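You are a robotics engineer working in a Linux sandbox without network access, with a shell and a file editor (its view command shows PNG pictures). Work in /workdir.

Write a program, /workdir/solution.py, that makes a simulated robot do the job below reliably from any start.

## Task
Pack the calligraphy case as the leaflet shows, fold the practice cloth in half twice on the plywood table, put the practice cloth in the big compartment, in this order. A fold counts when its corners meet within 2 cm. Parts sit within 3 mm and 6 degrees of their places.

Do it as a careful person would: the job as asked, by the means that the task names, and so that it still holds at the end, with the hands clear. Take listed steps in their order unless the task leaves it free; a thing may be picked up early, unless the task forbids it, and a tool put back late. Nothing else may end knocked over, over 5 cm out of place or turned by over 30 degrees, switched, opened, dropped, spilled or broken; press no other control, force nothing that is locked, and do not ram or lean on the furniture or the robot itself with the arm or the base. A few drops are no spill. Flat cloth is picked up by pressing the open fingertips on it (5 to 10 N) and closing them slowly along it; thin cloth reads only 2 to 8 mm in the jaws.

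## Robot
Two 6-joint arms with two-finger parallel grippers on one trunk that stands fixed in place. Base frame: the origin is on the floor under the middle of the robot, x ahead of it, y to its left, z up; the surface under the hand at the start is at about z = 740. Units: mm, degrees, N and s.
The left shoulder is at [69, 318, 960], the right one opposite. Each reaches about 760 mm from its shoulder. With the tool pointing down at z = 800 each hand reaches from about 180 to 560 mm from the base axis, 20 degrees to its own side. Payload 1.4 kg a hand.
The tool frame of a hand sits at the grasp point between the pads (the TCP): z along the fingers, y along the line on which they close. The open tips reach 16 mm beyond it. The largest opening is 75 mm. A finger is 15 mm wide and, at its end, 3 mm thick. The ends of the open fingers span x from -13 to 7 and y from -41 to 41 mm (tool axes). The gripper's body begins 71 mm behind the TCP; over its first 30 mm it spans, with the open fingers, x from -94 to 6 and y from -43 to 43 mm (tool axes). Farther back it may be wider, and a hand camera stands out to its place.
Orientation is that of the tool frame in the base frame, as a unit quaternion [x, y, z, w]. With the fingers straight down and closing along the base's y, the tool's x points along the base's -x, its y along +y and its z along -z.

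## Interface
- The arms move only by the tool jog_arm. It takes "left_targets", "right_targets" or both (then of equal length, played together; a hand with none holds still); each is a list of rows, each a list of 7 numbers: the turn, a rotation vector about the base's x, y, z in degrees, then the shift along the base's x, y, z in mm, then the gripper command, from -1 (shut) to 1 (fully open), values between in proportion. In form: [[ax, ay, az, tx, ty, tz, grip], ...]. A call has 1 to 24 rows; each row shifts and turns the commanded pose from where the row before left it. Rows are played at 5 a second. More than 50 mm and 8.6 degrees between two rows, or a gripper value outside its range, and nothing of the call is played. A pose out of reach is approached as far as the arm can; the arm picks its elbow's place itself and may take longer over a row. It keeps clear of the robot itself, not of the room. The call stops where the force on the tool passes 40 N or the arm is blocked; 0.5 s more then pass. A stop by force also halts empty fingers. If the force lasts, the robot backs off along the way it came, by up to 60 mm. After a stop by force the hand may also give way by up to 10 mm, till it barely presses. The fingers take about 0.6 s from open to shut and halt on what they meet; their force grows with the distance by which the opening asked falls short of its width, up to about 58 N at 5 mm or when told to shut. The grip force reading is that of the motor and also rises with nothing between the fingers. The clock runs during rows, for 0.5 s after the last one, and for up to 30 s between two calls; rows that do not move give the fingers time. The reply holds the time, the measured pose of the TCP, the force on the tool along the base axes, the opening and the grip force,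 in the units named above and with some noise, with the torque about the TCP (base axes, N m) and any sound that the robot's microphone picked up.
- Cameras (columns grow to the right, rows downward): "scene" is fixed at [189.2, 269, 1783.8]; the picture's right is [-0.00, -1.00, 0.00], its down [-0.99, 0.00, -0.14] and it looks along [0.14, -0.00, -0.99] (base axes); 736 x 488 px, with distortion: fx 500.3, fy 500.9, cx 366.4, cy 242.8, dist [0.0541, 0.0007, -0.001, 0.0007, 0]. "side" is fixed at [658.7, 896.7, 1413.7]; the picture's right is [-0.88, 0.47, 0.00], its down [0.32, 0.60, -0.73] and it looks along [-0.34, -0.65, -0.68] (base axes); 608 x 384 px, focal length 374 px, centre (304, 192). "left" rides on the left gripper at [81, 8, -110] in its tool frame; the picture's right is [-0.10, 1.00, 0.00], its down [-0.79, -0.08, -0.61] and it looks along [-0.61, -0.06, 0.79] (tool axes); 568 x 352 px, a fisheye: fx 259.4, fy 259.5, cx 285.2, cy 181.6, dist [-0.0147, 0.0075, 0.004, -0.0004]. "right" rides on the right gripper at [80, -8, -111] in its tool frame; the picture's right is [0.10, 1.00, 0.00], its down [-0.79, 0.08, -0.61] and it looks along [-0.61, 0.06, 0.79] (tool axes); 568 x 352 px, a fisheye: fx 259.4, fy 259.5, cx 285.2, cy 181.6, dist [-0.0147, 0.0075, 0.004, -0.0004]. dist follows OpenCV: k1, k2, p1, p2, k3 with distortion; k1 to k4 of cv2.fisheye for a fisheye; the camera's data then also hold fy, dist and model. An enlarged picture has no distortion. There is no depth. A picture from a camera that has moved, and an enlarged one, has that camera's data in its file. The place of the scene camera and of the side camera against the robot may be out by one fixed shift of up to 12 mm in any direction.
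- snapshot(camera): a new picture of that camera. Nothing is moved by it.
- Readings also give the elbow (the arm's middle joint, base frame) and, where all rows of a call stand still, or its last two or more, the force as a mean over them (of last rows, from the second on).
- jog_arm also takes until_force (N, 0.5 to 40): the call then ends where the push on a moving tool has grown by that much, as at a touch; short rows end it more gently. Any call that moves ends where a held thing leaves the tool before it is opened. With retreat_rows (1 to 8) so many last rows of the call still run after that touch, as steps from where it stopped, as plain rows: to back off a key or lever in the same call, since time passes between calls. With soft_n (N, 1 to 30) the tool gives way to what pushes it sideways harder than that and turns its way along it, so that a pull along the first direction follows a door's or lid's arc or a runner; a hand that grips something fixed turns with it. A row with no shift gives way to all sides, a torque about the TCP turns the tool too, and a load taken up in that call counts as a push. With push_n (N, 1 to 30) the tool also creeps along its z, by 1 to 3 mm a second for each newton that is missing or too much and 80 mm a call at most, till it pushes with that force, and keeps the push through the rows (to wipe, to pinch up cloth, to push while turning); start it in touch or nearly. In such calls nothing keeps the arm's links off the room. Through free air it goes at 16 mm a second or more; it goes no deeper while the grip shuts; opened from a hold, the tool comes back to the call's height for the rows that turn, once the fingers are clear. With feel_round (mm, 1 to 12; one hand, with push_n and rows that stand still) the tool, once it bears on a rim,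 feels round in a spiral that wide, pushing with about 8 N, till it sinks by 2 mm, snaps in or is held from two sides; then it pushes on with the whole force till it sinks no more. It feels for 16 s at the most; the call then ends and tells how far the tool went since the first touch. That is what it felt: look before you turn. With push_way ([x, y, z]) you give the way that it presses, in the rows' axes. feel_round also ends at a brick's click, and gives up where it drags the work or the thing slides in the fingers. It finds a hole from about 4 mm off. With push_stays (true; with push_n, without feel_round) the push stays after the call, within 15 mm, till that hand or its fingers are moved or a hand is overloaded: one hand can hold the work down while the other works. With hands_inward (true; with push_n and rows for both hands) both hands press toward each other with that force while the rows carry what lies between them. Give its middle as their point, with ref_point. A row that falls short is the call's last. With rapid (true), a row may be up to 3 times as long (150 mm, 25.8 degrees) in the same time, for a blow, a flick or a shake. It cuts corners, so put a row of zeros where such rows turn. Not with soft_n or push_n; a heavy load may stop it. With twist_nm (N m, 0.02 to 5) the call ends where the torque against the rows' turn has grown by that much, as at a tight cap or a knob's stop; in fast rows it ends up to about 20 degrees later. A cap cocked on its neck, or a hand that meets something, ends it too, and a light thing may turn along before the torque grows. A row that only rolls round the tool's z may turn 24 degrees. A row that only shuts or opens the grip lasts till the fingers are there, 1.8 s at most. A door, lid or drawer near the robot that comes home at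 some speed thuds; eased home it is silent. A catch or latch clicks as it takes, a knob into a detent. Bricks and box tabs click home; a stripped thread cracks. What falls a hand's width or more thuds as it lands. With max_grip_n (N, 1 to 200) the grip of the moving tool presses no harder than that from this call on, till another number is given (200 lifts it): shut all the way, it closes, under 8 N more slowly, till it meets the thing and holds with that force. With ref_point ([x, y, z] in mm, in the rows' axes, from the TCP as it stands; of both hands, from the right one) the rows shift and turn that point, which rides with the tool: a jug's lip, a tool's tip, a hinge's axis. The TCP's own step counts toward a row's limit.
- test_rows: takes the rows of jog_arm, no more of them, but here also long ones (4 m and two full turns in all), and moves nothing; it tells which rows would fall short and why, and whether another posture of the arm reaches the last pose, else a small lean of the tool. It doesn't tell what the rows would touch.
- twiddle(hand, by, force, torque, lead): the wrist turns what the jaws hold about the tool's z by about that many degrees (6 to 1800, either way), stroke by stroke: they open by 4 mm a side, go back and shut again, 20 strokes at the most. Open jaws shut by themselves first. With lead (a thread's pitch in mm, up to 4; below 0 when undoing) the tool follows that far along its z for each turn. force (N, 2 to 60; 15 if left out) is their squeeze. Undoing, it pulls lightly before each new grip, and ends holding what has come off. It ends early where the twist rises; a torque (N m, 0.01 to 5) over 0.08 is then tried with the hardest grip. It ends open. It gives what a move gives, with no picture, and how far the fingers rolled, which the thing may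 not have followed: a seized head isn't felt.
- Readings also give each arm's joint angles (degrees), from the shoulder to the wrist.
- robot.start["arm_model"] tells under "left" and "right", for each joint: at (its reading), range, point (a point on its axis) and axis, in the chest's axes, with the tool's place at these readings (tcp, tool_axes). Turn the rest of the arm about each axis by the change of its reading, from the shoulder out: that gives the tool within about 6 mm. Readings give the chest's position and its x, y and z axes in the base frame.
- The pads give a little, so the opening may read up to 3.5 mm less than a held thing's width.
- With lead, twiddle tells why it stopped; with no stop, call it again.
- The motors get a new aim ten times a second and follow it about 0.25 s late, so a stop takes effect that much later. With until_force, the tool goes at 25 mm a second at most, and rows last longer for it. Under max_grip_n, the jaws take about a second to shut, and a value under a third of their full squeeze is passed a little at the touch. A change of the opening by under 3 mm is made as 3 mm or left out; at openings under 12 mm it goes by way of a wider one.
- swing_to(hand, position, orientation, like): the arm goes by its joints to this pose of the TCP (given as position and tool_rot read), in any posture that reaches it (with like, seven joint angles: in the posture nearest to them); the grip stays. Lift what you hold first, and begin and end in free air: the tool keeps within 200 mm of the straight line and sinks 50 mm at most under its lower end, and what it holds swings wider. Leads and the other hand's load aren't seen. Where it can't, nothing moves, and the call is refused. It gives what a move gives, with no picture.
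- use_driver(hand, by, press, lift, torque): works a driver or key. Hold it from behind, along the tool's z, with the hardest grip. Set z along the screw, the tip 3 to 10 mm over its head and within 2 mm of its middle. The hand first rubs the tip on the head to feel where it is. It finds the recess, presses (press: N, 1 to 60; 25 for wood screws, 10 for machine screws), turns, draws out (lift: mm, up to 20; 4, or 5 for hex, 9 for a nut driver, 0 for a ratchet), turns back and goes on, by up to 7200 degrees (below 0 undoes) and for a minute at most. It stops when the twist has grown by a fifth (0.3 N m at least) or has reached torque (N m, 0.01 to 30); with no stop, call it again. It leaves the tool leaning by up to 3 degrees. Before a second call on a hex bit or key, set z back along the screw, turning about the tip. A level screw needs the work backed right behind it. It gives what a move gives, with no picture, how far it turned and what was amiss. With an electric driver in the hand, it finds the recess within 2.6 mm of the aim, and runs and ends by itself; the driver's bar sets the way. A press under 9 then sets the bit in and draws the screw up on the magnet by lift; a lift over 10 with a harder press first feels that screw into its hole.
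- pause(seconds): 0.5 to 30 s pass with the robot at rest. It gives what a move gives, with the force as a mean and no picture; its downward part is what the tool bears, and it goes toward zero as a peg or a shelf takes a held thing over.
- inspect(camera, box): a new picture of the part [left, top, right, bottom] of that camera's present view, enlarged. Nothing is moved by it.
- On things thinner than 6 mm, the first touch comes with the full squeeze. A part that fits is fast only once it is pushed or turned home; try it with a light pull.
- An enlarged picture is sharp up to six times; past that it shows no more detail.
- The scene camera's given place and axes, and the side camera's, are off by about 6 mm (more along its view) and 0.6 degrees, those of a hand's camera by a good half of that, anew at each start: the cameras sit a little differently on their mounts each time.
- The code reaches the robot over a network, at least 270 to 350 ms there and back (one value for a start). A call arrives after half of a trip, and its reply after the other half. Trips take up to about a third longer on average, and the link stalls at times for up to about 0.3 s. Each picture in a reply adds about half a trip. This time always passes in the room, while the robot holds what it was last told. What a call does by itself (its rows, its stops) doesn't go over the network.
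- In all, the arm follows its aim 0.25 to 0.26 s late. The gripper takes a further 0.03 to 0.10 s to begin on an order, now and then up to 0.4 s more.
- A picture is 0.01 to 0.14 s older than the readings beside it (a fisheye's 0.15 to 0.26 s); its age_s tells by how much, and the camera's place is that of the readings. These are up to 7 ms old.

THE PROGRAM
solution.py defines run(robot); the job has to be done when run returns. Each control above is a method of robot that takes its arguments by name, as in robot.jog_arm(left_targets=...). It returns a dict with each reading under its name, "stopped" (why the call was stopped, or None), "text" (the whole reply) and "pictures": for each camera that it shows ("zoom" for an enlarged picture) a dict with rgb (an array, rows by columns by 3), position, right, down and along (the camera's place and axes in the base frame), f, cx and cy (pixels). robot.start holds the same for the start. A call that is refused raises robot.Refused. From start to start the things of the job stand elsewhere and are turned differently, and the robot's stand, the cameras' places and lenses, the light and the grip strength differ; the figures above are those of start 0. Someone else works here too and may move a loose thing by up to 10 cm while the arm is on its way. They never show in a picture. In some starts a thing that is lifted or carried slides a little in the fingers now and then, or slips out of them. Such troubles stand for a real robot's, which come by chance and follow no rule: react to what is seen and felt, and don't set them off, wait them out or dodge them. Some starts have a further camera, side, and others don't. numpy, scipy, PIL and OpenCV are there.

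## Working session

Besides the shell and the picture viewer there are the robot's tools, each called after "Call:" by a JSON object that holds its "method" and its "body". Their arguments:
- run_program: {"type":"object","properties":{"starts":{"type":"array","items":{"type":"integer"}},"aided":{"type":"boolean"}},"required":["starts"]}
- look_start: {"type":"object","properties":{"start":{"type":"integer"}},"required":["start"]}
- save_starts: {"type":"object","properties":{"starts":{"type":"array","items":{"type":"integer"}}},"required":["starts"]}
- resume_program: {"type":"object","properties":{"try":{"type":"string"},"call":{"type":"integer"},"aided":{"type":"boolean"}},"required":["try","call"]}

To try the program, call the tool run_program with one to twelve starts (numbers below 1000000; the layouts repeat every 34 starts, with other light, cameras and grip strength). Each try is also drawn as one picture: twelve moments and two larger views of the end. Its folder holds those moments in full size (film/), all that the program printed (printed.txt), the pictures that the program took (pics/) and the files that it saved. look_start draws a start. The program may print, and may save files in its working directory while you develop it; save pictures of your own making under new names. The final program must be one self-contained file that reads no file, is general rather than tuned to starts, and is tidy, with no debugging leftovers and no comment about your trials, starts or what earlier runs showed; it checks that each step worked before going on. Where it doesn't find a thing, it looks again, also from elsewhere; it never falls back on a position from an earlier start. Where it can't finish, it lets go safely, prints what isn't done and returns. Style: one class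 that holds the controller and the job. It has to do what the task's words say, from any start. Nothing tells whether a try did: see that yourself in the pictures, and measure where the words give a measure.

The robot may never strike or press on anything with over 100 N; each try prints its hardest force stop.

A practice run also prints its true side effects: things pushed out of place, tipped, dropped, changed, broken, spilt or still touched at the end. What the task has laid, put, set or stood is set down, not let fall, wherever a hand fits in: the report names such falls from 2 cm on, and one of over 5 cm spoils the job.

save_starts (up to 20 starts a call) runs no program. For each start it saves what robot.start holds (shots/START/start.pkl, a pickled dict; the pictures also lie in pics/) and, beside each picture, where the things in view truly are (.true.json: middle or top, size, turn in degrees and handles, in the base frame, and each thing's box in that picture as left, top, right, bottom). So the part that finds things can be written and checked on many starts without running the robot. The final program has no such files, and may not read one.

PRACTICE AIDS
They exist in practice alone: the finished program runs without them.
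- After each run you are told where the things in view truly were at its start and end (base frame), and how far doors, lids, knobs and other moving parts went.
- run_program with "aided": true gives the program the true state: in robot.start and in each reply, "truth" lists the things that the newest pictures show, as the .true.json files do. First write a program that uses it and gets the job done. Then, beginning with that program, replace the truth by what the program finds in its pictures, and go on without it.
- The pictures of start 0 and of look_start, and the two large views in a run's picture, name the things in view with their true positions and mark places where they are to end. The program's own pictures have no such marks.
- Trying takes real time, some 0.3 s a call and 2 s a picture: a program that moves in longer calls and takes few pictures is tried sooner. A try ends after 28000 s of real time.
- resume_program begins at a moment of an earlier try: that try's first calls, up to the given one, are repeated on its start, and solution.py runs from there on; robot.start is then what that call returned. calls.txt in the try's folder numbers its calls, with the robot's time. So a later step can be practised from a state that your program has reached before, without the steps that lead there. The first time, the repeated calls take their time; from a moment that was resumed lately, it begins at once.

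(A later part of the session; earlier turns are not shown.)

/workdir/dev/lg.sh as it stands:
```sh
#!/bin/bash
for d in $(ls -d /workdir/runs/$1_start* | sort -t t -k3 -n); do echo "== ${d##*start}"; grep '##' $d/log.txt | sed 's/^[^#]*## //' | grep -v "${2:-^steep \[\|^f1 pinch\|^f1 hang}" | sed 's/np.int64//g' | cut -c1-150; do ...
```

Call:
{"method": "run_program", "body": {"starts": [17,51,31,43,77,105,41,42,85,81,130,65], "aided": true}}

```text
start 17: the program ran to its end; ended at 246 s after 109 calls; force stops 0; side effects: none; picture: runs/054_start17/film.png
truly, at the start (base frame, mm): beige writing brush middle [363.0, 478.0, 764.0], turned -90.0 degrees; brass paperweight middle [217.0, 557.0, 756.0], turned 1.0 degrees; brown writing brush middle [363.0, 438.0, 764.0], turned -90.0 degrees; brass paperweight middle [444.0, 543.0, 758.0], turned -52.0 degrees; ink stone middle [251.0, 355.0, 760.0], turned -90.0 degrees; black ink bottle middle [436.0, 393.0, 782.0], turned -90.0 degrees; stone seal middle [583.0, 363.0, 750.0], turned -168.0 degrees; seal paste pot middle [505.0, 297.0, 758.0], turned 97.0 degrees; ink stone cover middle [358.0, 355.0, 757.0], turned -90.0 degrees; paste pot cover middle [498.0, 417.0, 763.0], turned -90.0 degrees; practice cloth middle [364.0, 119.0, 741.0], its own corners [[190.0, 264.0, 741.0], [187.0, -10.0, 741.0], [530.0, -18.0, 741.0], [533.0, 255.0, 741.0]], 100% lying open; plywood table top [548.0, 105.0, 740.0], turned 90.0 degrees; big compartment top [348.0, -145.0, 744.0], turned -90.0 degrees; calligraphy parts board middle [363.0, 425.0, 750.0], turned -90.0 degrees; calligraphy case middle [348.0, -240.0, 753.0], turned -90.0 degrees; calligraphy leaflet middle [648.0, 43.0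, 873.0], turned -94.0 degrees
truly, at the end (base frame, mm): beige writing brush middle [363.0, 478.0, 764.0], turned -90.0 degrees; brass paperweight middle [217.0, 557.0, 756.0], turned 1.0 degrees; brown writing brush middle [363.0, 438.0, 764.0], turned -90.0 degrees; brass paperweight middle [444.0, 543.0, 758.0], turned -52.0 degrees; ink stone middle [251.0, 355.0, 760.0], turned -90.0 degrees; black ink bottle middle [436.0, 393.0, 782.0], turned -90.0 degrees; stone seal middle [583.0, 363.0, 750.0], turned -168.0 degrees; seal paste pot middle [505.0, 297.0, 758.0], turned 97.0 degrees; ink stone cover middle [358.0, 355.0, 757.0], turned -90.0 degrees; paste pot cover middle [498.0, 417.0, 763.0], turned -90.0 degrees; practice cloth middle [347.0, -143.0, 749.0], its own corners [[259.0, -84.0, 749.0], [271.0, -80.0, 745.0], [268.0, -77.0, 747.0], [263.0, -81.0, 748.0]], 28% lying open; plywood table top [548.0, 105.0, 740.0], turned 90.0 degrees; big compartment top [348.0, -145.0, 744.0], turned -90.0 degrees; blue letter tile middle [388.0, -589.0, 780.0], turned -90.0 degrees; letter rail middle [321.0, -652.0, 759.0], turned -90.0 degrees; orange letter tile middle [388.0, -631.0, 780.0], turned -90.0 degrees

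start 51: the program ran to its end; ended at 260 s after 115 calls; force stops 0; side effects: none; picture: runs/054_start51/film.png
truly, at the start (base frame, mm): beige writing brush middle [363.0, 478.0, 764.0], turned -90.0 degrees; brass paperweight middle [217.0, 557.0, 756.0], turned 1.0 degrees; brown writing brush middle [363.0, 438.0, 764.0], turned -90.0 degrees; brass paperweight middle [444.0, 543.0, 758.0], turned -52.0 degrees; ink stone middle [251.0, 355.0, 760.0], turned -90.0 degrees; black ink bottle middle [436.0, 393.0, 782.0], turned -90.0 degrees; stone seal middle [583.0, 363.0, 750.0], turned -168.0 degrees; seal paste pot middle [505.0, 297.0, 758.0], turned 97.0 degrees; ink stone cover middle [358.0, 355.0, 757.0], turned -90.0 degrees; paste pot cover middle [498.0, 417.0, 763.0], turned -90.0 degrees; practice cloth middle [364.0, 119.0, 741.0], its own corners [[190.0, 264.0, 741.0], [187.0, -10.0, 741.0], [530.0, -18.0, 741.0], [533.0, 255.0, 741.0]], 100% lying open; plywood table top [548.0, 105.0, 740.0], turned 90.0 degrees; big compartment top [348.0, -145.0, 744.0], turned -90.0 degrees; calligraphy parts board middle [363.0, 425.0, 750.0], turned -90.0 degrees; calligraphy case middle [348.0, -240.0, 753.0], turned -90.0 degrees; calligraphy leaflet middle [648.0, 43.0, 873.0], turned -94.0 degrees
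truly, at the end (base frame, mm): beige writing brush middle [363.0, 478.0, 764.0], turned -90.0 degrees; brass paperweight middle [217.0, 557.0, 756.0], turned 1.0 degrees; brown writing brush middle [363.0, 438.0, 764.0], turned -90.0 degrees; brass paperweight middle [444.0, 543.0, 758.0], turned -52.0 degrees; ink stone middle [251.0, 355.0, 760.0], turned -90.0 degrees; black ink bottle middle [436.0, 393.0, 782.0], turned -90.0 degrees; stone seal middle [583.0, 363.0, 750.0], turned -168.0 degrees; seal paste pot middle [505.0, 297.0, 758.0], turned 97.0 degrees; ink stone cover middle [358.0, 355.0, 757.0], turned -90.0 degrees; paste pot cover middle [498.0, 417.0, 763.0], turned -90.0 degrees; practice cloth middle [344.0, -144.0, 748.0], its own corners [[249.0, -87.0, 748.0], [267.0, -82.0, 745.0], [265.0, -80.0, 747.0], [264.0, -77.0, 748.0]], 28% lying open; plywood table top [548.0, 105.0, 740.0], turned 90.0 degrees; big compartment top [348.0, -145.0, 744.0], turned -90.0 degrees; blue letter tile middle [388.0, -589.0, 780.0], turned -90.0 degrees; letter rail middle [321.0, -652.0, 759.0], turned -90.0 degrees; orange letter tile middle [388.0, -631.0, 780.0], turned -90.0 degrees

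start 31: the program ran to its end; ended at 247 s after 117 calls; force stops 0; side effects: none; picture: runs/054_start31/film.png
truly, at the start (base frame, mm): beige writing brush middle [463.0, 578.0, 764.0], turned -90.0 degrees; brass paperweight middle [453.0, 642.0, 758.0], turned 39.0 degrees; brown writing brush middle [463.0, 538.0, 764.0], turned -90.0 degrees; brass paperweight middle [345.0, 668.0, 749.0], turned 84.0 degrees; ink stone middle [289.0, 487.0, 758.0], turned 0.0 degrees; black ink bottle middle [551.0, 694.0, 756.0], turned -2.0 degrees; stone seal middle [495.0, 407.0, 777.0], turned 136.0 degrees; seal paste pot middle [633.0, 602.0, 759.0], turned -9.0 degrees; ink stone cover middle [618.0, 428.0, 757.0], turned 1.0 degrees; paste pot cover middle [598.0, 517.0, 763.0], turned -90.0 degrees; practice cloth middle [464.0, 219.0, 741.0], its own corners [[290.0, 363.0, 741.0], [288.0, 91.0, 741.0], [630.0, 83.0, 741.0], [630.0, 354.0, 749.0]], 100% lying open; plywood table top [648.0, 205.0, 740.0], turned 90.0 degrees; big compartment top [448.0, -45.0, 744.0], turned -90.0 degrees; calligraphy case middle [448.0, -140.0, 753.0], turned -90.0 degrees; calligraphy parts board middle [463.0, 525.0, 750.0], turned -90.0 degrees
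truly, at the end (base frame, mm): beige writing brush middle [463.0, 578.0, 764.0], turned -90.0 degrees; brass paperweight middle [453.0, 642.0, 758.0], turned 39.0 degrees; brown writing brush middle [463.0, 538.0, 764.0], turned -90.0 degrees; brass paperweight middle [345.0, 668.0, 749.0], turned 84.0 degrees; ink stone middle [289.0, 487.0, 758.0], turned 0.0 degrees; black ink bottle middle [551.0, 694.0, 756.0], turned -2.0 degrees; stone seal middle [495.0, 407.0, 777.0], turned 136.0 degrees; seal paste pot middle [633.0, 602.0, 759.0], turned -9.0 degrees; ink stone cover middle [618.0, 428.0, 757.0], turned 1.0 degrees; paste pot cover middle [598.0, 517.0, 763.0], turned -90.0 degrees; practice cloth middle [443.0, -42.0, 749.0], its own corners [[352.0, 12.0, 748.0], [366.0, 33.0, 745.0], [367.0, 34.0, 747.0], [369.0, 17.0, 748.0]], 29% lying open; plywood table top [648.0, 205.0, 740.0], turned 90.0 degrees; big compartment top [448.0, -45.0, 744.0], turned -90.0 degrees; letter rail middle [421.0, -552.0, 759.0], turned -90.0 degrees; orange letter tile middle [488.0, -531.0, 780.0], turned -90.0 degrees; blue letter tile middle [488.0, -489.0, 780.0], turned -90.0 degrees

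start 43: the program ran to its end; ended at 240 s after 115 calls; force stops 0; side effects: none; picture: runs/054_start43/film.png
truly, at the start (base frame, mm): beige writing brush middle [363.0, 428.0, 764.0], turned -90.0 degrees; brass paperweight middle [225.0, 402.0, 758.0], turned -7.0 degrees; brown writing brush middle [363.0, 388.0, 764.0], turned -90.0 degrees; brass paperweight middle [457.0, 497.0, 758.0], turned -165.0 degrees; ink stone middle [220.0, 279.0, 760.0], turned 148.0 degrees; black ink bottle middle [436.0, 343.0, 782.0], turned -90.0 degrees; stone seal middle [519.0, 240.0, 768.0], turned -171.0 degrees; seal paste pot middle [539.0, 435.0, 757.0], turned -144.0 degrees; ink stone cover middle [358.0, 305.0, 757.0], turned -90.0 degrees; paste pot cover middle [339.0, 525.0, 754.0], turned 172.0 degrees; practice cloth middle [364.0, 70.0, 741.0], its own corners [[190.0, 214.0, 741.0], [187.0, -60.0, 741.0], [530.0, -68.0, 741.0], [533.0, 205.0, 741.0]], 100% lying open; plywood table top [548.0, 55.0, 740.0], turned 90.0 degrees; big compartment top [348.0, -195.0, 744.0], turned -90.0 degrees; calligraphy parts board middle [363.0, 375.0, 750.0], turned -90.0 degrees; calligraphy case middle [348.0, -290.0, 753.0], turned -90.0 degrees; calligraphy leaflet middle [658.0, 52.0, 873.0], turned -88.0 degrees
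truly, at the end (base frame, mm): beige writing brush middle [363.0, 428.0, 764.0], turned -90.0 degrees; brass paperweight middle [225.0, 402.0, 758.0], turned -7.0 degrees; brown writing brush middle [363.0, 388.0, 764.0], turned -90.0 degrees; brass paperweight middle [457.0, 497.0, 758.0], turned -165.0 degrees; ink stone middle [220.0, 279.0, 760.0], turned 148.0 degrees; black ink bottle middle [436.0, 343.0, 782.0], turned -90.0 degrees; stone seal middle [519.0, 240.0, 768.0], turned -171.0 degrees; seal paste pot middle [539.0, 435.0, 757.0], turned -144.0 degrees; ink stone cover middle [358.0, 305.0, 757.0], turned -90.0 degrees; paste pot cover middle [339.0, 525.0, 754.0], turned 172.0 degrees; practice cloth middle [345.0, -202.0, 751.0], its own corners [[248.0, -148.0, 747.0], [267.0, -143.0, 745.0], [265.0, -140.0, 747.0], [263.0, -145.0, 747.0]], 27% lying open; plywood table top [548.0, 55.0, 740.0], turned 90.0 degrees; big compartment top [348.0, -195.0, 744.0], turned -90.0 degrees; blue letter tile middle [388.0, -639.0, 780.0], turned -90.0 degrees; orange letter tile middle [388.0, -681.0, 780.0], turned -90.0 degrees; letter rail middle [321.0, -702.0, 759.0], turned -90.0 degrees

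start 77: the program ran to its end; ended at 262 s after 122 calls; force stops 0; side effects: none; picture: runs/054_start77/film.png
truly, at the start (base frame, mm): beige writing brush middle [363.0, 428.0, 764.0], turned -90.0 degrees; brass paperweight middle [225.0, 402.0, 758.0], turned -7.0 degrees; brown writing brush middle [363.0, 388.0, 764.0], turned -90.0 degrees; brass paperweight middle [457.0, 497.0, 758.0], turned -165.0 degrees; ink stone middle [220.0, 279.0, 760.0], turned 148.0 degrees; black ink bottle middle [436.0, 343.0, 782.0], turned -90.0 degrees; stone seal middle [519.0, 240.0, 768.0], turned -171.0 degrees; seal paste pot middle [539.0, 435.0, 757.0], turned -144.0 degrees; ink stone cover middle [358.0, 305.0, 757.0], turned -90.0 degrees; paste pot cover middle [339.0, 525.0, 754.0], turned 172.0 degrees; practice cloth middle [364.0, 69.0, 741.0], its own corners [[190.0, 214.0, 741.0], [187.0, -60.0, 741.0], [530.0, -68.0, 741.0], [533.0, 205.0, 741.0]], 100% lying open; plywood table top [548.0, 55.0, 740.0], turned 90.0 degrees; big compartment top [348.0, -195.0, 744.0], turned -90.0 degrees; calligraphy parts board middle [363.0, 375.0, 750.0], turned -90.0 degrees; calligraphy leaflet middle [658.0, 52.0, 873.0], turned -88.0 degrees; calligraphy case middle [348.0, -290.0, 753.0], turned -90.0 degrees
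truly, at the end (base frame, mm): beige writing brush middle [363.0, 428.0, 764.0], turned -90.0 degrees; brass paperweight middle [225.0, 402.0, 758.0], turned -7.0 degrees; brown writing brush middle [363.0, 388.0, 764.0], turned -90.0 degrees; brass paperweight middle [457.0, 497.0, 758.0], turned -165.0 degrees; ink stone middle [220.0, 279.0, 760.0], turned 148.0 degrees; black ink bottle middle [436.0, 343.0, 782.0], turned -90.0 degrees; stone seal middle [519.0, 240.0, 768.0], turned -171.0 degrees; seal paste pot middle [539.0, 435.0, 757.0], turned -144.0 degrees; ink stone cover middle [358.0, 305.0, 757.0], turned -90.0 degrees; paste pot cover middle [339.0, 525.0, 754.0], turned 172.0 degrees; practice cloth middle [344.0, -194.0, 749.0], its own corners [[257.0, -134.0, 749.0], [269.0, -129.0, 745.0], [267.0, -128.0, 747.0], [264.0, -128.0, 748.0]], 28% lying open; plywood table top [548.0, 55.0, 740.0], turned 90.0 degrees; big compartment top [348.0, -195.0, 744.0], turned -90.0 degrees; blue letter tile middle [388.0, -639.0, 780.0], turned -90.0 degrees; letter rail middle [321.0, -702.0, 759.0], turned -90.0 degrees; orange letter tile middle [388.0, -681.0, 780.0], turned -90.0 degrees

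start 105: the program ran to its end; ended at 477 s after 237 calls; force stops 0; side effects: none; picture: runs/054_start105/film.png
truly, at the start (base frame, mm): beige writing brush middle [413.0, 528.0, 764.0], turned -90.0 degrees; brass paperweight middle [498.0, 610.0, 749.0], turned -85.0 degrees; brown writing brush middle [413.0, 488.0, 764.0], turned -90.0 degrees; brass paperweight middle [529.0, 567.0, 758.0], turned -81.0 degrees; ink stone middle [238.0, 375.0, 758.0], turned -5.0 degrees; black ink bottle middle [486.0, 443.0, 782.0], turned -90.0 degrees; stone seal middle [558.0, 520.0, 777.0], turned 13.0 degrees; seal paste pot middle [512.0, 383.0, 760.0], turned 121.0 degrees; ink stone cover middle [408.0, 405.0, 757.0], turned -90.0 degrees; paste pot cover middle [548.0, 467.0, 763.0], turned -90.0 degrees; practice cloth middle [414.0, 169.0, 741.0], its own corners [[240.0, 314.0, 741.0], [237.0, 40.0, 741.0], [580.0, 32.0, 741.0], [583.0, 305.0, 741.0]], 100% lying open; plywood table top [598.0, 155.0, 740.0], turned 90.0 degrees; big compartment top [398.0, -95.0, 744.0], turned -90.0 degrees; calligraphy parts board middle [413.0, 475.0, 750.0], turned -90.0 degrees; calligraphy case middle [398.0, -190.0, 753.0], turned -90.0 degrees
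truly, at the end (base frame, mm): beige writing brush middle [413.0, 528.0, 764.0], turned -90.0 degrees; brass paperweight middle [498.0, 610.0, 749.0], turned -85.0 degrees; brown writing brush middle [413.0, 488.0, 764.0], turned -90.0 degrees; brass paperweight middle [529.0, 567.0, 758.0], turned -81.0 degrees; ink stone middle [238.0, 375.0, 758.0], turned -5.0 degrees; black ink bottle middle [486.0, 443.0, 782.0], turned -90.0 degrees; stone seal middle [558.0, 520.0, 777.0], turned 13.0 degrees; seal paste pot middle [512.0, 383.0, 760.0], turned 121.0 degrees; ink stone cover middle [408.0, 405.0, 757.0], turned -90.0 degrees; paste pot cover middle [548.0, 467.0, 763.0], turned -90.0 degrees; practice cloth middle [387.0, -98.0, 749.0], its own corners [[291.0, -35.0, 747.0], [312.0, -35.0, 745.0], [315.0, -30.0, 746.0], [304.0, -36.0, 747.0]], 28% lying open; plywood table top [598.0, 155.0, 740.0], turned 90.0 degrees; big compartment top [398.0, -95.0, 744.0], turned -90.0 degrees; letter rail middle [371.0, -602.0, 759.0], turned -90.0 degrees; blue letter tile middle [438.0, -539.0, 780.0], turned -90.0 degrees; orange letter tile middle [438.0, -581.0, 780.0], turned -90.0 degrees

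start 41: the program ran to its end; ended at 274 s after 130 calls; force stops 0; side effects: none; picture: runs/054_start41/film.png
truly, at the start (base frame, mm): beige writing brush middle [363.0, 628.0, 764.0], turned -90.0 degrees; brass paperweight middle [305.0, 709.0, 755.0], turned -52.0 degrees; brown writing brush middle [363.0, 588.0, 764.0], turned -90.0 degrees; brass paperweight middle [456.0, 691.0, 758.0], turned 75.0 degrees; ink stone middle [218.0, 499.0, 760.0], turned -15.0 degrees; black ink bottle middle [436.0, 543.0, 782.0], turned -90.0 degrees; stone seal middle [288.0, 439.0, 768.0], turned -169.0 degrees; seal paste pot middle [496.0, 491.0, 760.0], turned -90.0 degrees; ink stone cover middle [358.0, 505.0, 757.0], turned -90.0 degrees; paste pot cover middle [498.0, 567.0, 763.0], turned -90.0 degrees; practice cloth middle [365.0, 269.0, 741.0], its own corners [[190.0, 412.0, 741.0], [190.0, 139.0, 741.0], [531.0, 132.0, 744.0], [533.0, 405.0, 741.0]], 100% lying open; plywood table top [548.0, 255.0, 740.0], turned 90.0 degrees; big compartment top [348.0, 5.0, 744.0], turned -90.0 degrees; calligraphy case middle [348.0, -90.0, 753.0], turned -90.0 degrees; calligraphy parts board middle [363.0, 575.0, 750.0], turned -90.0 degrees; calligraphy leaflet middle [622.0, 135.0, 873.0], turned -100.0 degrees
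truly, at the end (base frame, mm): beige writing brush middle [363.0, 628.0, 764.0], turned -90.0 degrees; brass paperweight middle [305.0, 709.0, 755.0], turned -52.0 degrees; brown writing brush middle [363.0, 588.0, 764.0], turned -90.0 degrees; brass paperweight middle [456.0, 691.0, 758.0], turned 75.0 degrees; ink stone middle [218.0, 499.0, 760.0], turned -15.0 degrees; black ink bottle middle [436.0, 543.0, 782.0], turned -90.0 degrees; stone seal middle [288.0, 439.0, 768.0], turned -170.0 degrees; seal paste pot middle [496.0, 491.0, 760.0], turned -90.0 degrees; ink stone cover middle [358.0, 505.0, 757.0], turned -90.0 degrees; paste pot cover middle [498.0, 567.0, 763.0], turned -90.0 degrees; practice cloth middle [353.0, 7.0, 749.0], its own corners [[259.0, 56.0, 748.0], [280.0, 82.0, 745.0], [282.0, 88.0, 746.0], [271.0, 62.0, 748.0]], 28% lying open; plywood table top [548.0, 255.0, 740.0], turned 90.0 degrees; big compartment top [348.0, 5.0, 744.0], turned -90.0 degrees; letter rail middle [321.0, -502.0, 759.0], turned -90.0 degrees; red letter tile middle [388.0, -523.0, 780.0], turned -90.0 degrees; orange letter tile middle [388.0, -481.0, 780.0], turned -90.0 degrees
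FAILED RuntimeError('the cloth lies over the wall of the compartment')

start 42: the program ran to its end; ended at 264 s after 122 calls; force stops 0; side effects: none; picture: runs/054_start42/film.png
truly, at the start (base frame, mm): beige writing brush middle [416.0, 511.0, 764.0], turned -91.0 degrees; brass paperweight middle [309.0, 628.0, 749.0], turned -150.0 degrees; brown writing brush middle [415.0, 471.0, 764.0], turned -91.0 degrees; brass paperweight middle [468.0, 607.0, 748.0], turned 84.0 degrees; ink stone middle [241.0, 368.0, 758.0], turned 178.0 degrees; black ink bottle middle [488.0, 426.0, 782.0], turned -90.0 degrees; stone seal middle [301.0, 382.0, 777.0], turned 105.0 degrees; seal paste pot middle [561.0, 360.0, 760.0], turned -113.0 degrees; ink stone cover middle [410.0, 388.0, 757.0], turned -90.0 degrees; paste pot cover middle [257.0, 462.0, 763.0], turned -46.0 degrees; practice cloth middle [414.0, 169.0, 741.0], its own corners [[240.0, 314.0, 741.0], [237.0, 40.0, 741.0], [580.0, 32.0, 741.0], [583.0, 305.0, 741.0]], 100% lying open; plywood table top [598.0, 155.0, 740.0], turned 90.0 degrees; big compartment top [398.0, -95.0, 744.0], turned -90.0 degrees; calligraphy parts board middle [415.0, 458.0, 750.0], turned -90.0 degrees; calligraphy case middle [398.0, -190.0, 753.0], turned -90.0 degrees
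truly, at the end (base frame, mm): beige writing brush middle [416.0, 511.0, 764.0], turned -91.0 degrees; brass paperweight middle [309.0, 628.0, 749.0], turned -150.0 degrees; brown writing brush middle [415.0, 471.0, 764.0], turned -91.0 degrees; brass paperweight middle [468.0, 607.0, 748.0], turned 84.0 degrees; ink stone middle [241.0, 368.0, 758.0], turned 178.0 degrees; black ink bottle middle [488.0, 426.0, 782.0], turned -91.0 degrees; stone seal middle [299.0, 384.0, 777.0], turned 102.0 degrees; seal paste pot middle [561.0, 360.0, 760.0], turned -114.0 degrees; ink stone cover middle [410.0, 389.0, 757.0], turned -91.0 degrees; paste pot cover middle [257.0, 462.0, 763.0], turned -46.0 degrees; practice cloth middle [393.0, -93.0, 749.0], its own corners [[291.0, -47.0, 745.0], [321.0, -25.0, 745.0], [321.0, -18.0, 747.0], [305.0, -39.0, 746.0]], 29% lying open; plywood table top [598.0, 155.0, 740.0], turned 90.0 degrees; big compartment top [398.0, -95.0, 744.0], turned -90.0 degrees; letter rail middle [371.0, -602.0, 759.0], turned -90.0 degrees; blue letter tile middle [438.0, -539.0, 780.0], turned -90.0 degrees; orange letter tile middle [438.0, -581.0, 780.0], turned -90.0 degrees
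The corners of the cloth do not meet in the compartment.

start 85: the program ran to its end; ended at 249 s after 114 calls; force stops 0; side effects: none; picture: runs/054_start85/film.png
truly, at the start (base frame, mm): beige writing brush middle [363.0, 478.0, 764.0], turned -90.0 degrees; brass paperweight middle [217.0, 557.0, 756.0], turned 1.0 degrees; brown writing brush middle [363.0, 438.0, 764.0], turned -90.0 degrees; brass paperweight middle [444.0, 543.0, 758.0], turned -52.0 degrees; ink stone middle [251.0, 355.0, 760.0], turned -90.0 degrees; black ink bottle middle [436.0, 393.0, 782.0], turned -90.0 degrees; stone seal middle [583.0, 363.0, 750.0], turned -168.0 degrees; seal paste pot middle [505.0, 297.0, 758.0], turned 97.0 degrees; ink stone cover middle [358.0, 355.0, 757.0], turned -90.0 degrees; paste pot cover middle [498.0, 417.0, 763.0], turned -90.0 degrees; practice cloth middle [364.0, 119.0, 741.0], its own corners [[190.0, 264.0, 741.0], [187.0, -10.0, 741.0], [530.0, -18.0, 741.0], [533.0, 255.0, 741.0]], 100% lying open; plywood table top [548.0, 105.0, 740.0], turned 90.0 degrees; big compartment top [348.0, -145.0, 744.0], turned -90.0 degrees; calligraphy parts board middle [363.0, 425.0, 750.0], turned -90.0 degrees; calligraphy case middle [348.0, -240.0, 753.0], turned -90.0 degrees; calligraphy leaflet middle [648.0, 43.0, 873.0], turned -94.0 degrees
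truly, at the end (base frame, mm): beige writing brush middle [363.0, 478.0, 764.0], turned -90.0 degrees; brass paperweight middle [217.0, 557.0, 756.0], turned 1.0 degrees; brown writing brush middle [363.0, 438.0, 764.0], turned -90.0 degrees; brass paperweight middle [444.0, 543.0, 758.0], turned -52.0 degrees; ink stone middle [251.0, 355.0, 760.0], turned -90.0 degrees; black ink bottle middle [436.0, 393.0, 782.0], turned -90.0 degrees; stone seal middle [583.0, 363.0, 750.0], turned -168.0 degrees; seal paste pot middle [505.0, 297.0, 758.0], turned 97.0 degrees; ink stone cover middle [358.0, 355.0, 757.0], turned -90.0 degrees; paste pot cover middle [498.0, 417.0, 763.0], turned -90.0 degrees; practice cloth middle [346.0, -144.0, 748.0], its own corners [[236.0, -111.0, 745.0], [276.0, -71.0, 745.0], [274.0, -72.0, 746.0], [271.0, -71.0, 748.0]], 29% lying open; plywood table top [548.0, 105.0, 740.0], turned 90.0 degrees; big compartment top [348.0, -145.0, 744.0], turned -90.0 degrees; blue letter tile middle [388.0, -589.0, 780.0], turned -90.0 degrees; letter rail middle [321.0, -652.0, 759.0], turned -90.0 degrees; orange letter tile middle [388.0, -631.0, 780.0], turned -90.0 degrees
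The corners of the cloth do not meet in the compartment.

start 81: the program ran to its end; ended at 257 s after 119 calls; force stops 0; side effects: none; picture: runs/054_start81/film.png
truly, at the start (base frame, mm): beige writing brush middle [411.0, 567.0, 764.0], turned -91.0 degrees; brass paperweight middle [252.0, 634.0, 758.0], turned -110.0 degrees; brown writing brush middle [411.0, 527.0, 764.0], turned -91.0 degrees; brass paperweight middle [453.0, 649.0, 756.0], turned -2.0 degrees; ink stone middle [297.0, 446.0, 760.0], turned -91.0 degrees; black ink bottle middle [522.0, 686.0, 756.0], turned 1.0 degrees; stone seal middle [288.0, 383.0, 768.0], turned 176.0 degrees; seal paste pot middle [564.0, 438.0, 760.0], turned -158.0 degrees; ink stone cover middle [404.0, 445.0, 757.0], turned -91.0 degrees; paste pot cover middle [545.0, 504.0, 763.0], turned -91.0 degrees; practice cloth middle [414.0, 219.0, 741.0], its own corners [[240.0, 364.0, 741.0], [237.0, 90.0, 741.0], [580.0, 82.0, 741.0], [583.0, 355.0, 741.0]], 100% lying open; plywood table top [598.0, 205.0, 740.0], turned 90.0 degrees; big compartment top [398.0, -45.0, 744.0], turned -90.0 degrees; calligraphy case middle [398.0, -140.0, 753.0], turned -90.0 degrees; calligraphy parts board middle [410.0, 515.0, 750.0], turned -91.0 degrees
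truly, at the end (base frame, mm): beige writing brush middle [411.0, 567.0, 764.0], turned -91.0 degrees; brass paperweight middle [252.0, 634.0, 758.0], turned -110.0 degrees; brown writing brush middle [411.0, 527.0, 764.0], turned -91.0 degrees; brass paperweight middle [453.0, 649.0, 756.0], turned -2.0 degrees; ink stone middle [297.0, 446.0, 760.0], turned -91.0 degrees; black ink bottle middle [522.0, 686.0, 756.0], turned 1.0 degrees; stone seal middle [288.0, 383.0, 768.0], turned 176.0 degrees; seal paste pot middle [564.0, 438.0, 760.0], turned -158.0 degrees; ink stone cover middle [404.0, 445.0, 757.0], turned -91.0 degrees; paste pot cover middle [545.0, 504.0, 763.0], turned -91.0 degrees; practice cloth middle [396.0, -42.0, 749.0], its own corners [[309.0, 24.0, 748.0], [325.0, 32.0, 745.0], [326.0, 33.0, 746.0], [324.0, 27.0, 749.0]], 28% lying open; plywood table top [598.0, 205.0, 740.0], turned 90.0 degrees; big compartment top [398.0, -45.0, 744.0], turned -90.0 degrees; letter rail middle [371.0, -552.0, 759.0], turned -90.0 degrees; orange letter tile middle [438.0, -531.0, 780.0], turned -90.0 degrees; blue letter tile middle [438.0, -489.0, 780.0], turned -90.0 degrees

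start 130: the program ran to its end; ended at 248 s after 116 calls; force stops 0; side effects: none; picture: runs/054_start130/film.png
truly, at the start (base frame, mm): beige writing brush middle [363.0, 478.0, 764.0], turned -90.0 degrees; brass paperweight middle [225.0, 569.0, 754.0], turned 58.0 degrees; brown writing brush middle [363.0, 438.0, 764.0], turned -90.0 degrees; brass paperweight middle [401.0, 564.0, 755.0], turned -30.0 degrees; ink stone middle [218.0, 324.0, 760.0], turned -111.0 degrees; black ink bottle middle [332.0, 604.0, 756.0], turned 176.0 degrees; stone seal middle [352.0, 288.0, 768.0], turned 156.0 degrees; seal paste pot middle [455.0, 315.0, 760.0], turned 109.0 degrees; ink stone cover middle [535.0, 493.0, 756.0], turned -102.0 degrees; paste pot cover middle [498.0, 417.0, 763.0], turned -90.0 degrees; practice cloth middle [364.0, 119.0, 741.0], its own corners [[190.0, 264.0, 741.0], [187.0, -10.0, 741.0], [530.0, -18.0, 741.0], [533.0, 255.0, 741.0]], 100% lying open; plywood table top [548.0, 105.0, 740.0], turned 90.0 degrees; big compartment top [348.0, -145.0, 744.0], turned -90.0 degrees; calligraphy parts board middle [363.0, 425.0, 750.0], turned -90.0 degrees; calligraphy case middle [348.0, -240.0, 753.0], turned -90.0 degrees; calligraphy leaflet middle [658.0, -14.0, 873.0], turned -86.0 degrees
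truly, at the end (base frame, mm): beige writing brush middle [363.0, 478.0, 764.0], turned -90.0 degrees; brass paperweight middle [225.0, 569.0, 754.0], turned 58.0 degrees; brown writing brush middle [363.0, 438.0, 764.0], turned -90.0 degrees; brass paperweight middle [401.0, 564.0, 755.0], turned -30.0 degrees; ink stone middle [218.0, 324.0, 760.0], turned -111.0 degrees; black ink bottle middle [332.0, 604.0, 756.0], turned 176.0 degrees; stone seal middle [352.0, 288.0, 768.0], turned 156.0 degrees; seal paste pot middle [455.0, 315.0, 760.0], turned 109.0 degrees; ink stone cover middle [535.0, 493.0, 756.0], turned -102.0 degrees; paste pot cover middle [498.0, 417.0, 763.0], turned -90.0 degrees; practice cloth middle [342.0, -144.0, 750.0], its own corners [[242.0, -102.0, 747.0], [260.0, -79.0, 745.0], [262.0, -78.0, 746.0], [258.0, -96.0, 748.0]], 28% lying open; plywood table top [548.0, 105.0, 740.0], turned 90.0 degrees; big compartment top [348.0, -145.0, 744.0], turned -90.0 degrees; blue letter tile middle [388.0, -589.0, 780.0], turned -90.0 degrees; letter rail middle [321.0, -652.0, 759.0], turned -90.0 degrees; orange letter tile middle [388.0, -631.0, 780.0], turned -90.0 degrees
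FAILED RuntimeError('the cloth lies over the wall of the compartment')

start 65: the program ran to its end; ended at 247 s after 120 calls; force stops 0; side effects: none; picture: runs/054_start65/film.png
truly, at the start (base frame, mm): beige writing brush middle [463.0, 578.0, 764.0], turned -90.0 degrees; brass paperweight middle [453.0, 642.0, 758.0], turned 39.0 degrees; brown writing brush middle [463.0, 538.0, 764.0], turned -90.0 degrees; brass paperweight middle [345.0, 668.0, 749.0], turned 84.0 degrees; ink stone middle [289.0, 487.0, 758.0], turned 0.0 degrees; black ink bottle middle [551.0, 694.0, 756.0], turned -2.0 degrees; stone seal middle [495.0, 407.0, 777.0], turned 136.0 degrees; seal paste pot middle [633.0, 602.0, 759.0], turned -9.0 degrees; ink stone cover middle [618.0, 428.0, 757.0], turned 1.0 degrees; paste pot cover middle [598.0, 517.0, 763.0], turned -90.0 degrees; practice cloth middle [464.0, 219.0, 741.0], its own corners [[290.0, 363.0, 741.0], [288.0, 91.0, 741.0], [630.0, 83.0, 741.0], [630.0, 354.0, 749.0]], 100% lying open; plywood table top [648.0, 205.0, 740.0], turned 90.0 degrees; big compartment top [448.0, -45.0, 744.0], turned -90.0 degrees; calligraphy case middle [448.0, -140.0, 753.0], turned -90.0 degrees; calligraphy parts board middle [463.0, 525.0, 750.0], turned -90.0 degrees
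truly, at the end (base frame, mm): beige writing brush middle [463.0, 578.0, 764.0], turned -90.0 degrees; brass paperweight middle [453.0, 642.0, 758.0], turned 39.0 degrees; brown writing brush middle [463.0, 538.0, 764.0], turned -90.0 degrees; brass paperweight middle [345.0, 668.0, 749.0], turned 84.0 degrees; ink stone middle [289.0, 487.0, 758.0], turned 0.0 degrees; black ink bottle middle [551.0, 694.0, 756.0], turned -2.0 degrees; stone seal middle [495.0, 407.0, 777.0], turned 136.0 degrees; seal paste pot middle [633.0, 602.0, 759.0], turned -9.0 degrees; ink stone cover middle [618.0, 428.0, 757.0], turned 1.0 degrees; paste pot cover middle [598.0, 517.0, 763.0], turned -90.0 degrees; practice cloth middle [446.0, -43.0, 749.0], its own corners [[351.0, 17.0, 747.0], [365.0, 18.0, 745.0], [365.0, 19.0, 747.0], [369.0, 20.0, 748.0]], 27% lying open; plywood table top [648.0, 205.0, 740.0], turned 90.0 degrees; big compartment top [448.0, -45.0, 744.0], turned -90.0 degrees; letter rail middle [421.0, -552.0, 759.0], turned -90.0 degrees; orange letter tile middle [488.0, -531.0, 780.0], turned -90.0 degrees; blue letter tile middle [488.0, -489.0, 780.0], turned -90.0 degrees
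```

```bash
cd /workdir; dev/lg.sh 054 'xxxx' | sed 's/x-\?[0-9.]*g0 //g' | paste -sd' ' | sed 's/== /\n/g' | cut -c1-620
```

```text
17 C [353,280] [362,120] -2  SMMM. SMM.M P 1 e19.5 e22.0 | x-2.5g23 x2.0g22 True f1 [0,5] [-2,4] C [188,137] [379,71] -4 [[6,-4],[-6,-5],[-7,0]]s14 SMMMM C [183,134] [382,166] -0 [[8,-2],[-5,-6],[-7,-1]]s16 SM.MM sc True 3.7 [[3,0],[-5,-6],[-7,-1]]s11 C [178,138] [347,-144] 0 [[4,3],[-5,-4],[-8,-1]]s13 
31 C [343,279] [466,224] -1  S.MM. S.MMM P 2 e20.5 eNone | x-1.0g22 x1.5g22 True f1 [13,1] [1,2] C [183,136] [412,160] 0 [[16,-2],[4,-4],[5,-3]]s16 SMMMM C [179,134] [412,260] 0 [[16,-2],[4,-4],[5,-3]]s16 SM.MM sc True 4.0 [[16,4],[3,-6],[3,-5]]s17 C [182,144] [449,-34] -2 [[17,5],[2,-17],[3,-16]]s27 
41 C [353,279] [369,270] -1  SMMM. SMMMM P 4 e21.5 e25.5 | x-1.5g23 x2.0g22 True f1 [-2,8] [3,7] C [175,135] [372,174] 0 [[4,-10],[-3,-3],[0,4]]s15 SMMM. C [178,137] [362,302] -3 [[4,-9],[-3,-4],[0,3]]s13 SMMMM sc True 5.0 [[11,6],[-5,-8],[-2,-1]]s21 C [213,167] [370,16] 0 [[12,6],[-11,-26],[-9,-20]]s39 
42 C [352,280] [421,176] -1  SMMM. SMM.M P 3 e21.0 e23.5 | x-2.0g22 x1.0g21 True f1 [0,7] [0,6] C [192,136] [391,101] -5 [[8,-5],[-17,-14],[-16,-8]]s27 SMMMM C [191,141] [394,210] -1 [[9,-4],[-15,-15],[-15,-9]]s26 SMMMM sc True 4.7 [[11,3],[-16,-17],[-16,-11]]s34 C [199,163] [404,-81] 3 [[14,8],[-16,-21],[-16,-14]]s42 
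43 C [352,280] [363,78] -2  SMMM. SMM.M P 2 e20.0 e21.0 | x-1.5g23 x1.5g22 True f1 [3,3] [-2,2] C [187,134] [376,29] -2 [[6,-3],[-2,-4],[-5,-1]]s12 SMMMM C [181,136] [380,120] -2 [[9,1],[-2,-3],[-5,-1]]s15 SMMMM sc True 8.1 [[10,0],[-1,-3],[-4,-1]]s15 C [185,139] [345,-197] 3 [[15,3],[-2,-5],[-4,-2]]s20 
51 C [352,279] [370,117] -1  SMMM. SMM.M P 2 e20.5 e20.5 | x-1.5g23 x1.0g20 True f1 [5,2] [-2,1] C [187,137] [374,65] -2 [[9,-1],[-1,5],[-3,7]]s15 SMMMM C [180,136] [373,156] -1 [[9,-1],[-1,5],[-3,6]]s15 SMMMM sc True 4.1 [[11,3],[-1,5],[-3,7]]s15 C [186,140] [351,-150] 0 [[15,10],[-1,3],[-3,5]]s19 
65 C [342,281] [459,222] -0  S.MM. S.MMM P 2 e21.5 eNone | x-1.5g22 x3.0g22 True f1 [12,1] [0,0] C [183,138] [413,157] -2 [[14,-2],[1,2],[1,2]]s14 SMMMM C [180,133] [409,261] 0 [[13,-2],[1,1],[0,2]]s14 SMMMM sc True 3.4 [[14,1],[1,2],[0,2]]s14 C [183,133] [448,-41] 2 [[18,3],[4,1],[4,2]]s18 
77 C [352,280] [363,70] -1  SMMM. SMM.M P 3 e21.5 e22.0 | x-1.0g23 x1.5g20 True f1 [4,2] [-2,2] C [185,137] [373,19] -3 [[5,-3],[-3,1],[-5,3]]s13 SMMMM C [181,134] [372,105] -1 [[8,1],[-4,1],[-6,3]]s15 SM.MM sc True 8.3 [[8,1],[-3,0],[-6,2]]s14 C [180,138] [349,-196] 0 [[7,6],[-3,0],[-5,1]]s14 
81 C [352,279] [426,224] -1  SMMM. SMMMM P 2 e21.0 e23.0 | x-1.5g22 x2.0g21 True f1 [1,4] [0,4] C [185,135] [393,134] -2 [[5,-4],[-7,-3],[-6,2]]s13 SMMMM C [179,134] [396,255] -1 [[6,-3],[-6,-3],[-6,1]]s13 SM.MM sc True 10.7 [[6,-2],[-6,-4],[-6,0]]s13 C [184,138] [411,-38] -5 [[15,3],[-2,-6],[-1,-5]]s19 
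85 C [352,280] [360,128] -1  SMMM. SMM.M P 2 e21.0 e22.0 | x-2.0g23 x1.5g22 True f1 [5,2] [-1,3] C [187,136] [376,35] -3 [[6,-4],[-4,2],[-4,4]]s14 SMMMM C [179,136] [379,169] -4 [[8,-2],[-3,1],[-3,3]]s13 SMMMM sc True 3.8 [[26,26],[-3,1],[-3,2]]s38 C [204,155] [337,-145] -3 [[35,40],[-3,1],[-5,0]]s57 
105 C [353,279] [417,175] -1  SMMM. SMM.M P 4 e21.5 e20.0 | x0.5g25 x2.0g23 False C [325,276] [421,176] -2  SMMM. SMM.M smooth C [351,278] [396,176] -2  SMMM. SMM.M P 2 e20.5 e20.0 | x0.5g25 x1.0g21 False C [326,278] [395,175] -3  SMMM. SMM.M smooth C [339,282] [436,179] -9  SMMM. SMM.M P 4 e23.5 e17.5 | x-2.0g23 x1.5g22 True f1 [9,7] [3,6] C [188,139] [393,119] -2 [[6,-19],[-11,-7],[-7,-1]]s22 SMMMM C [183,140] [394,211] -2 [[6,-18],[-11,-7],[-8,-1]]s22 SM.MM sc True 3.8 [[7,-15],[-11,-7],[-8,-1]]s21 C [189,140] [394,-97] 0 [[13,-1],[-11,-6],[-8,-1]]s25 
130 C [352,280] [369,118] -1  SMMM. SMMMM P 2 e20.5 eNone | x-1.0g22 x1.5g22 True f1 [10,2] [2,1] C [175,137] [399,21] -4 [[2,-29],[-5,-18],[-2,-16]]s29 SMMMM C [178,135] [403,143] -4 [[6,-24],[-5,-18],[-2,-17]]s25 SMMMM sc True 11.0 [[11,-14],[-5,-18],[-2,-17]]s19 C [234,169] [368,-135] 4 
```

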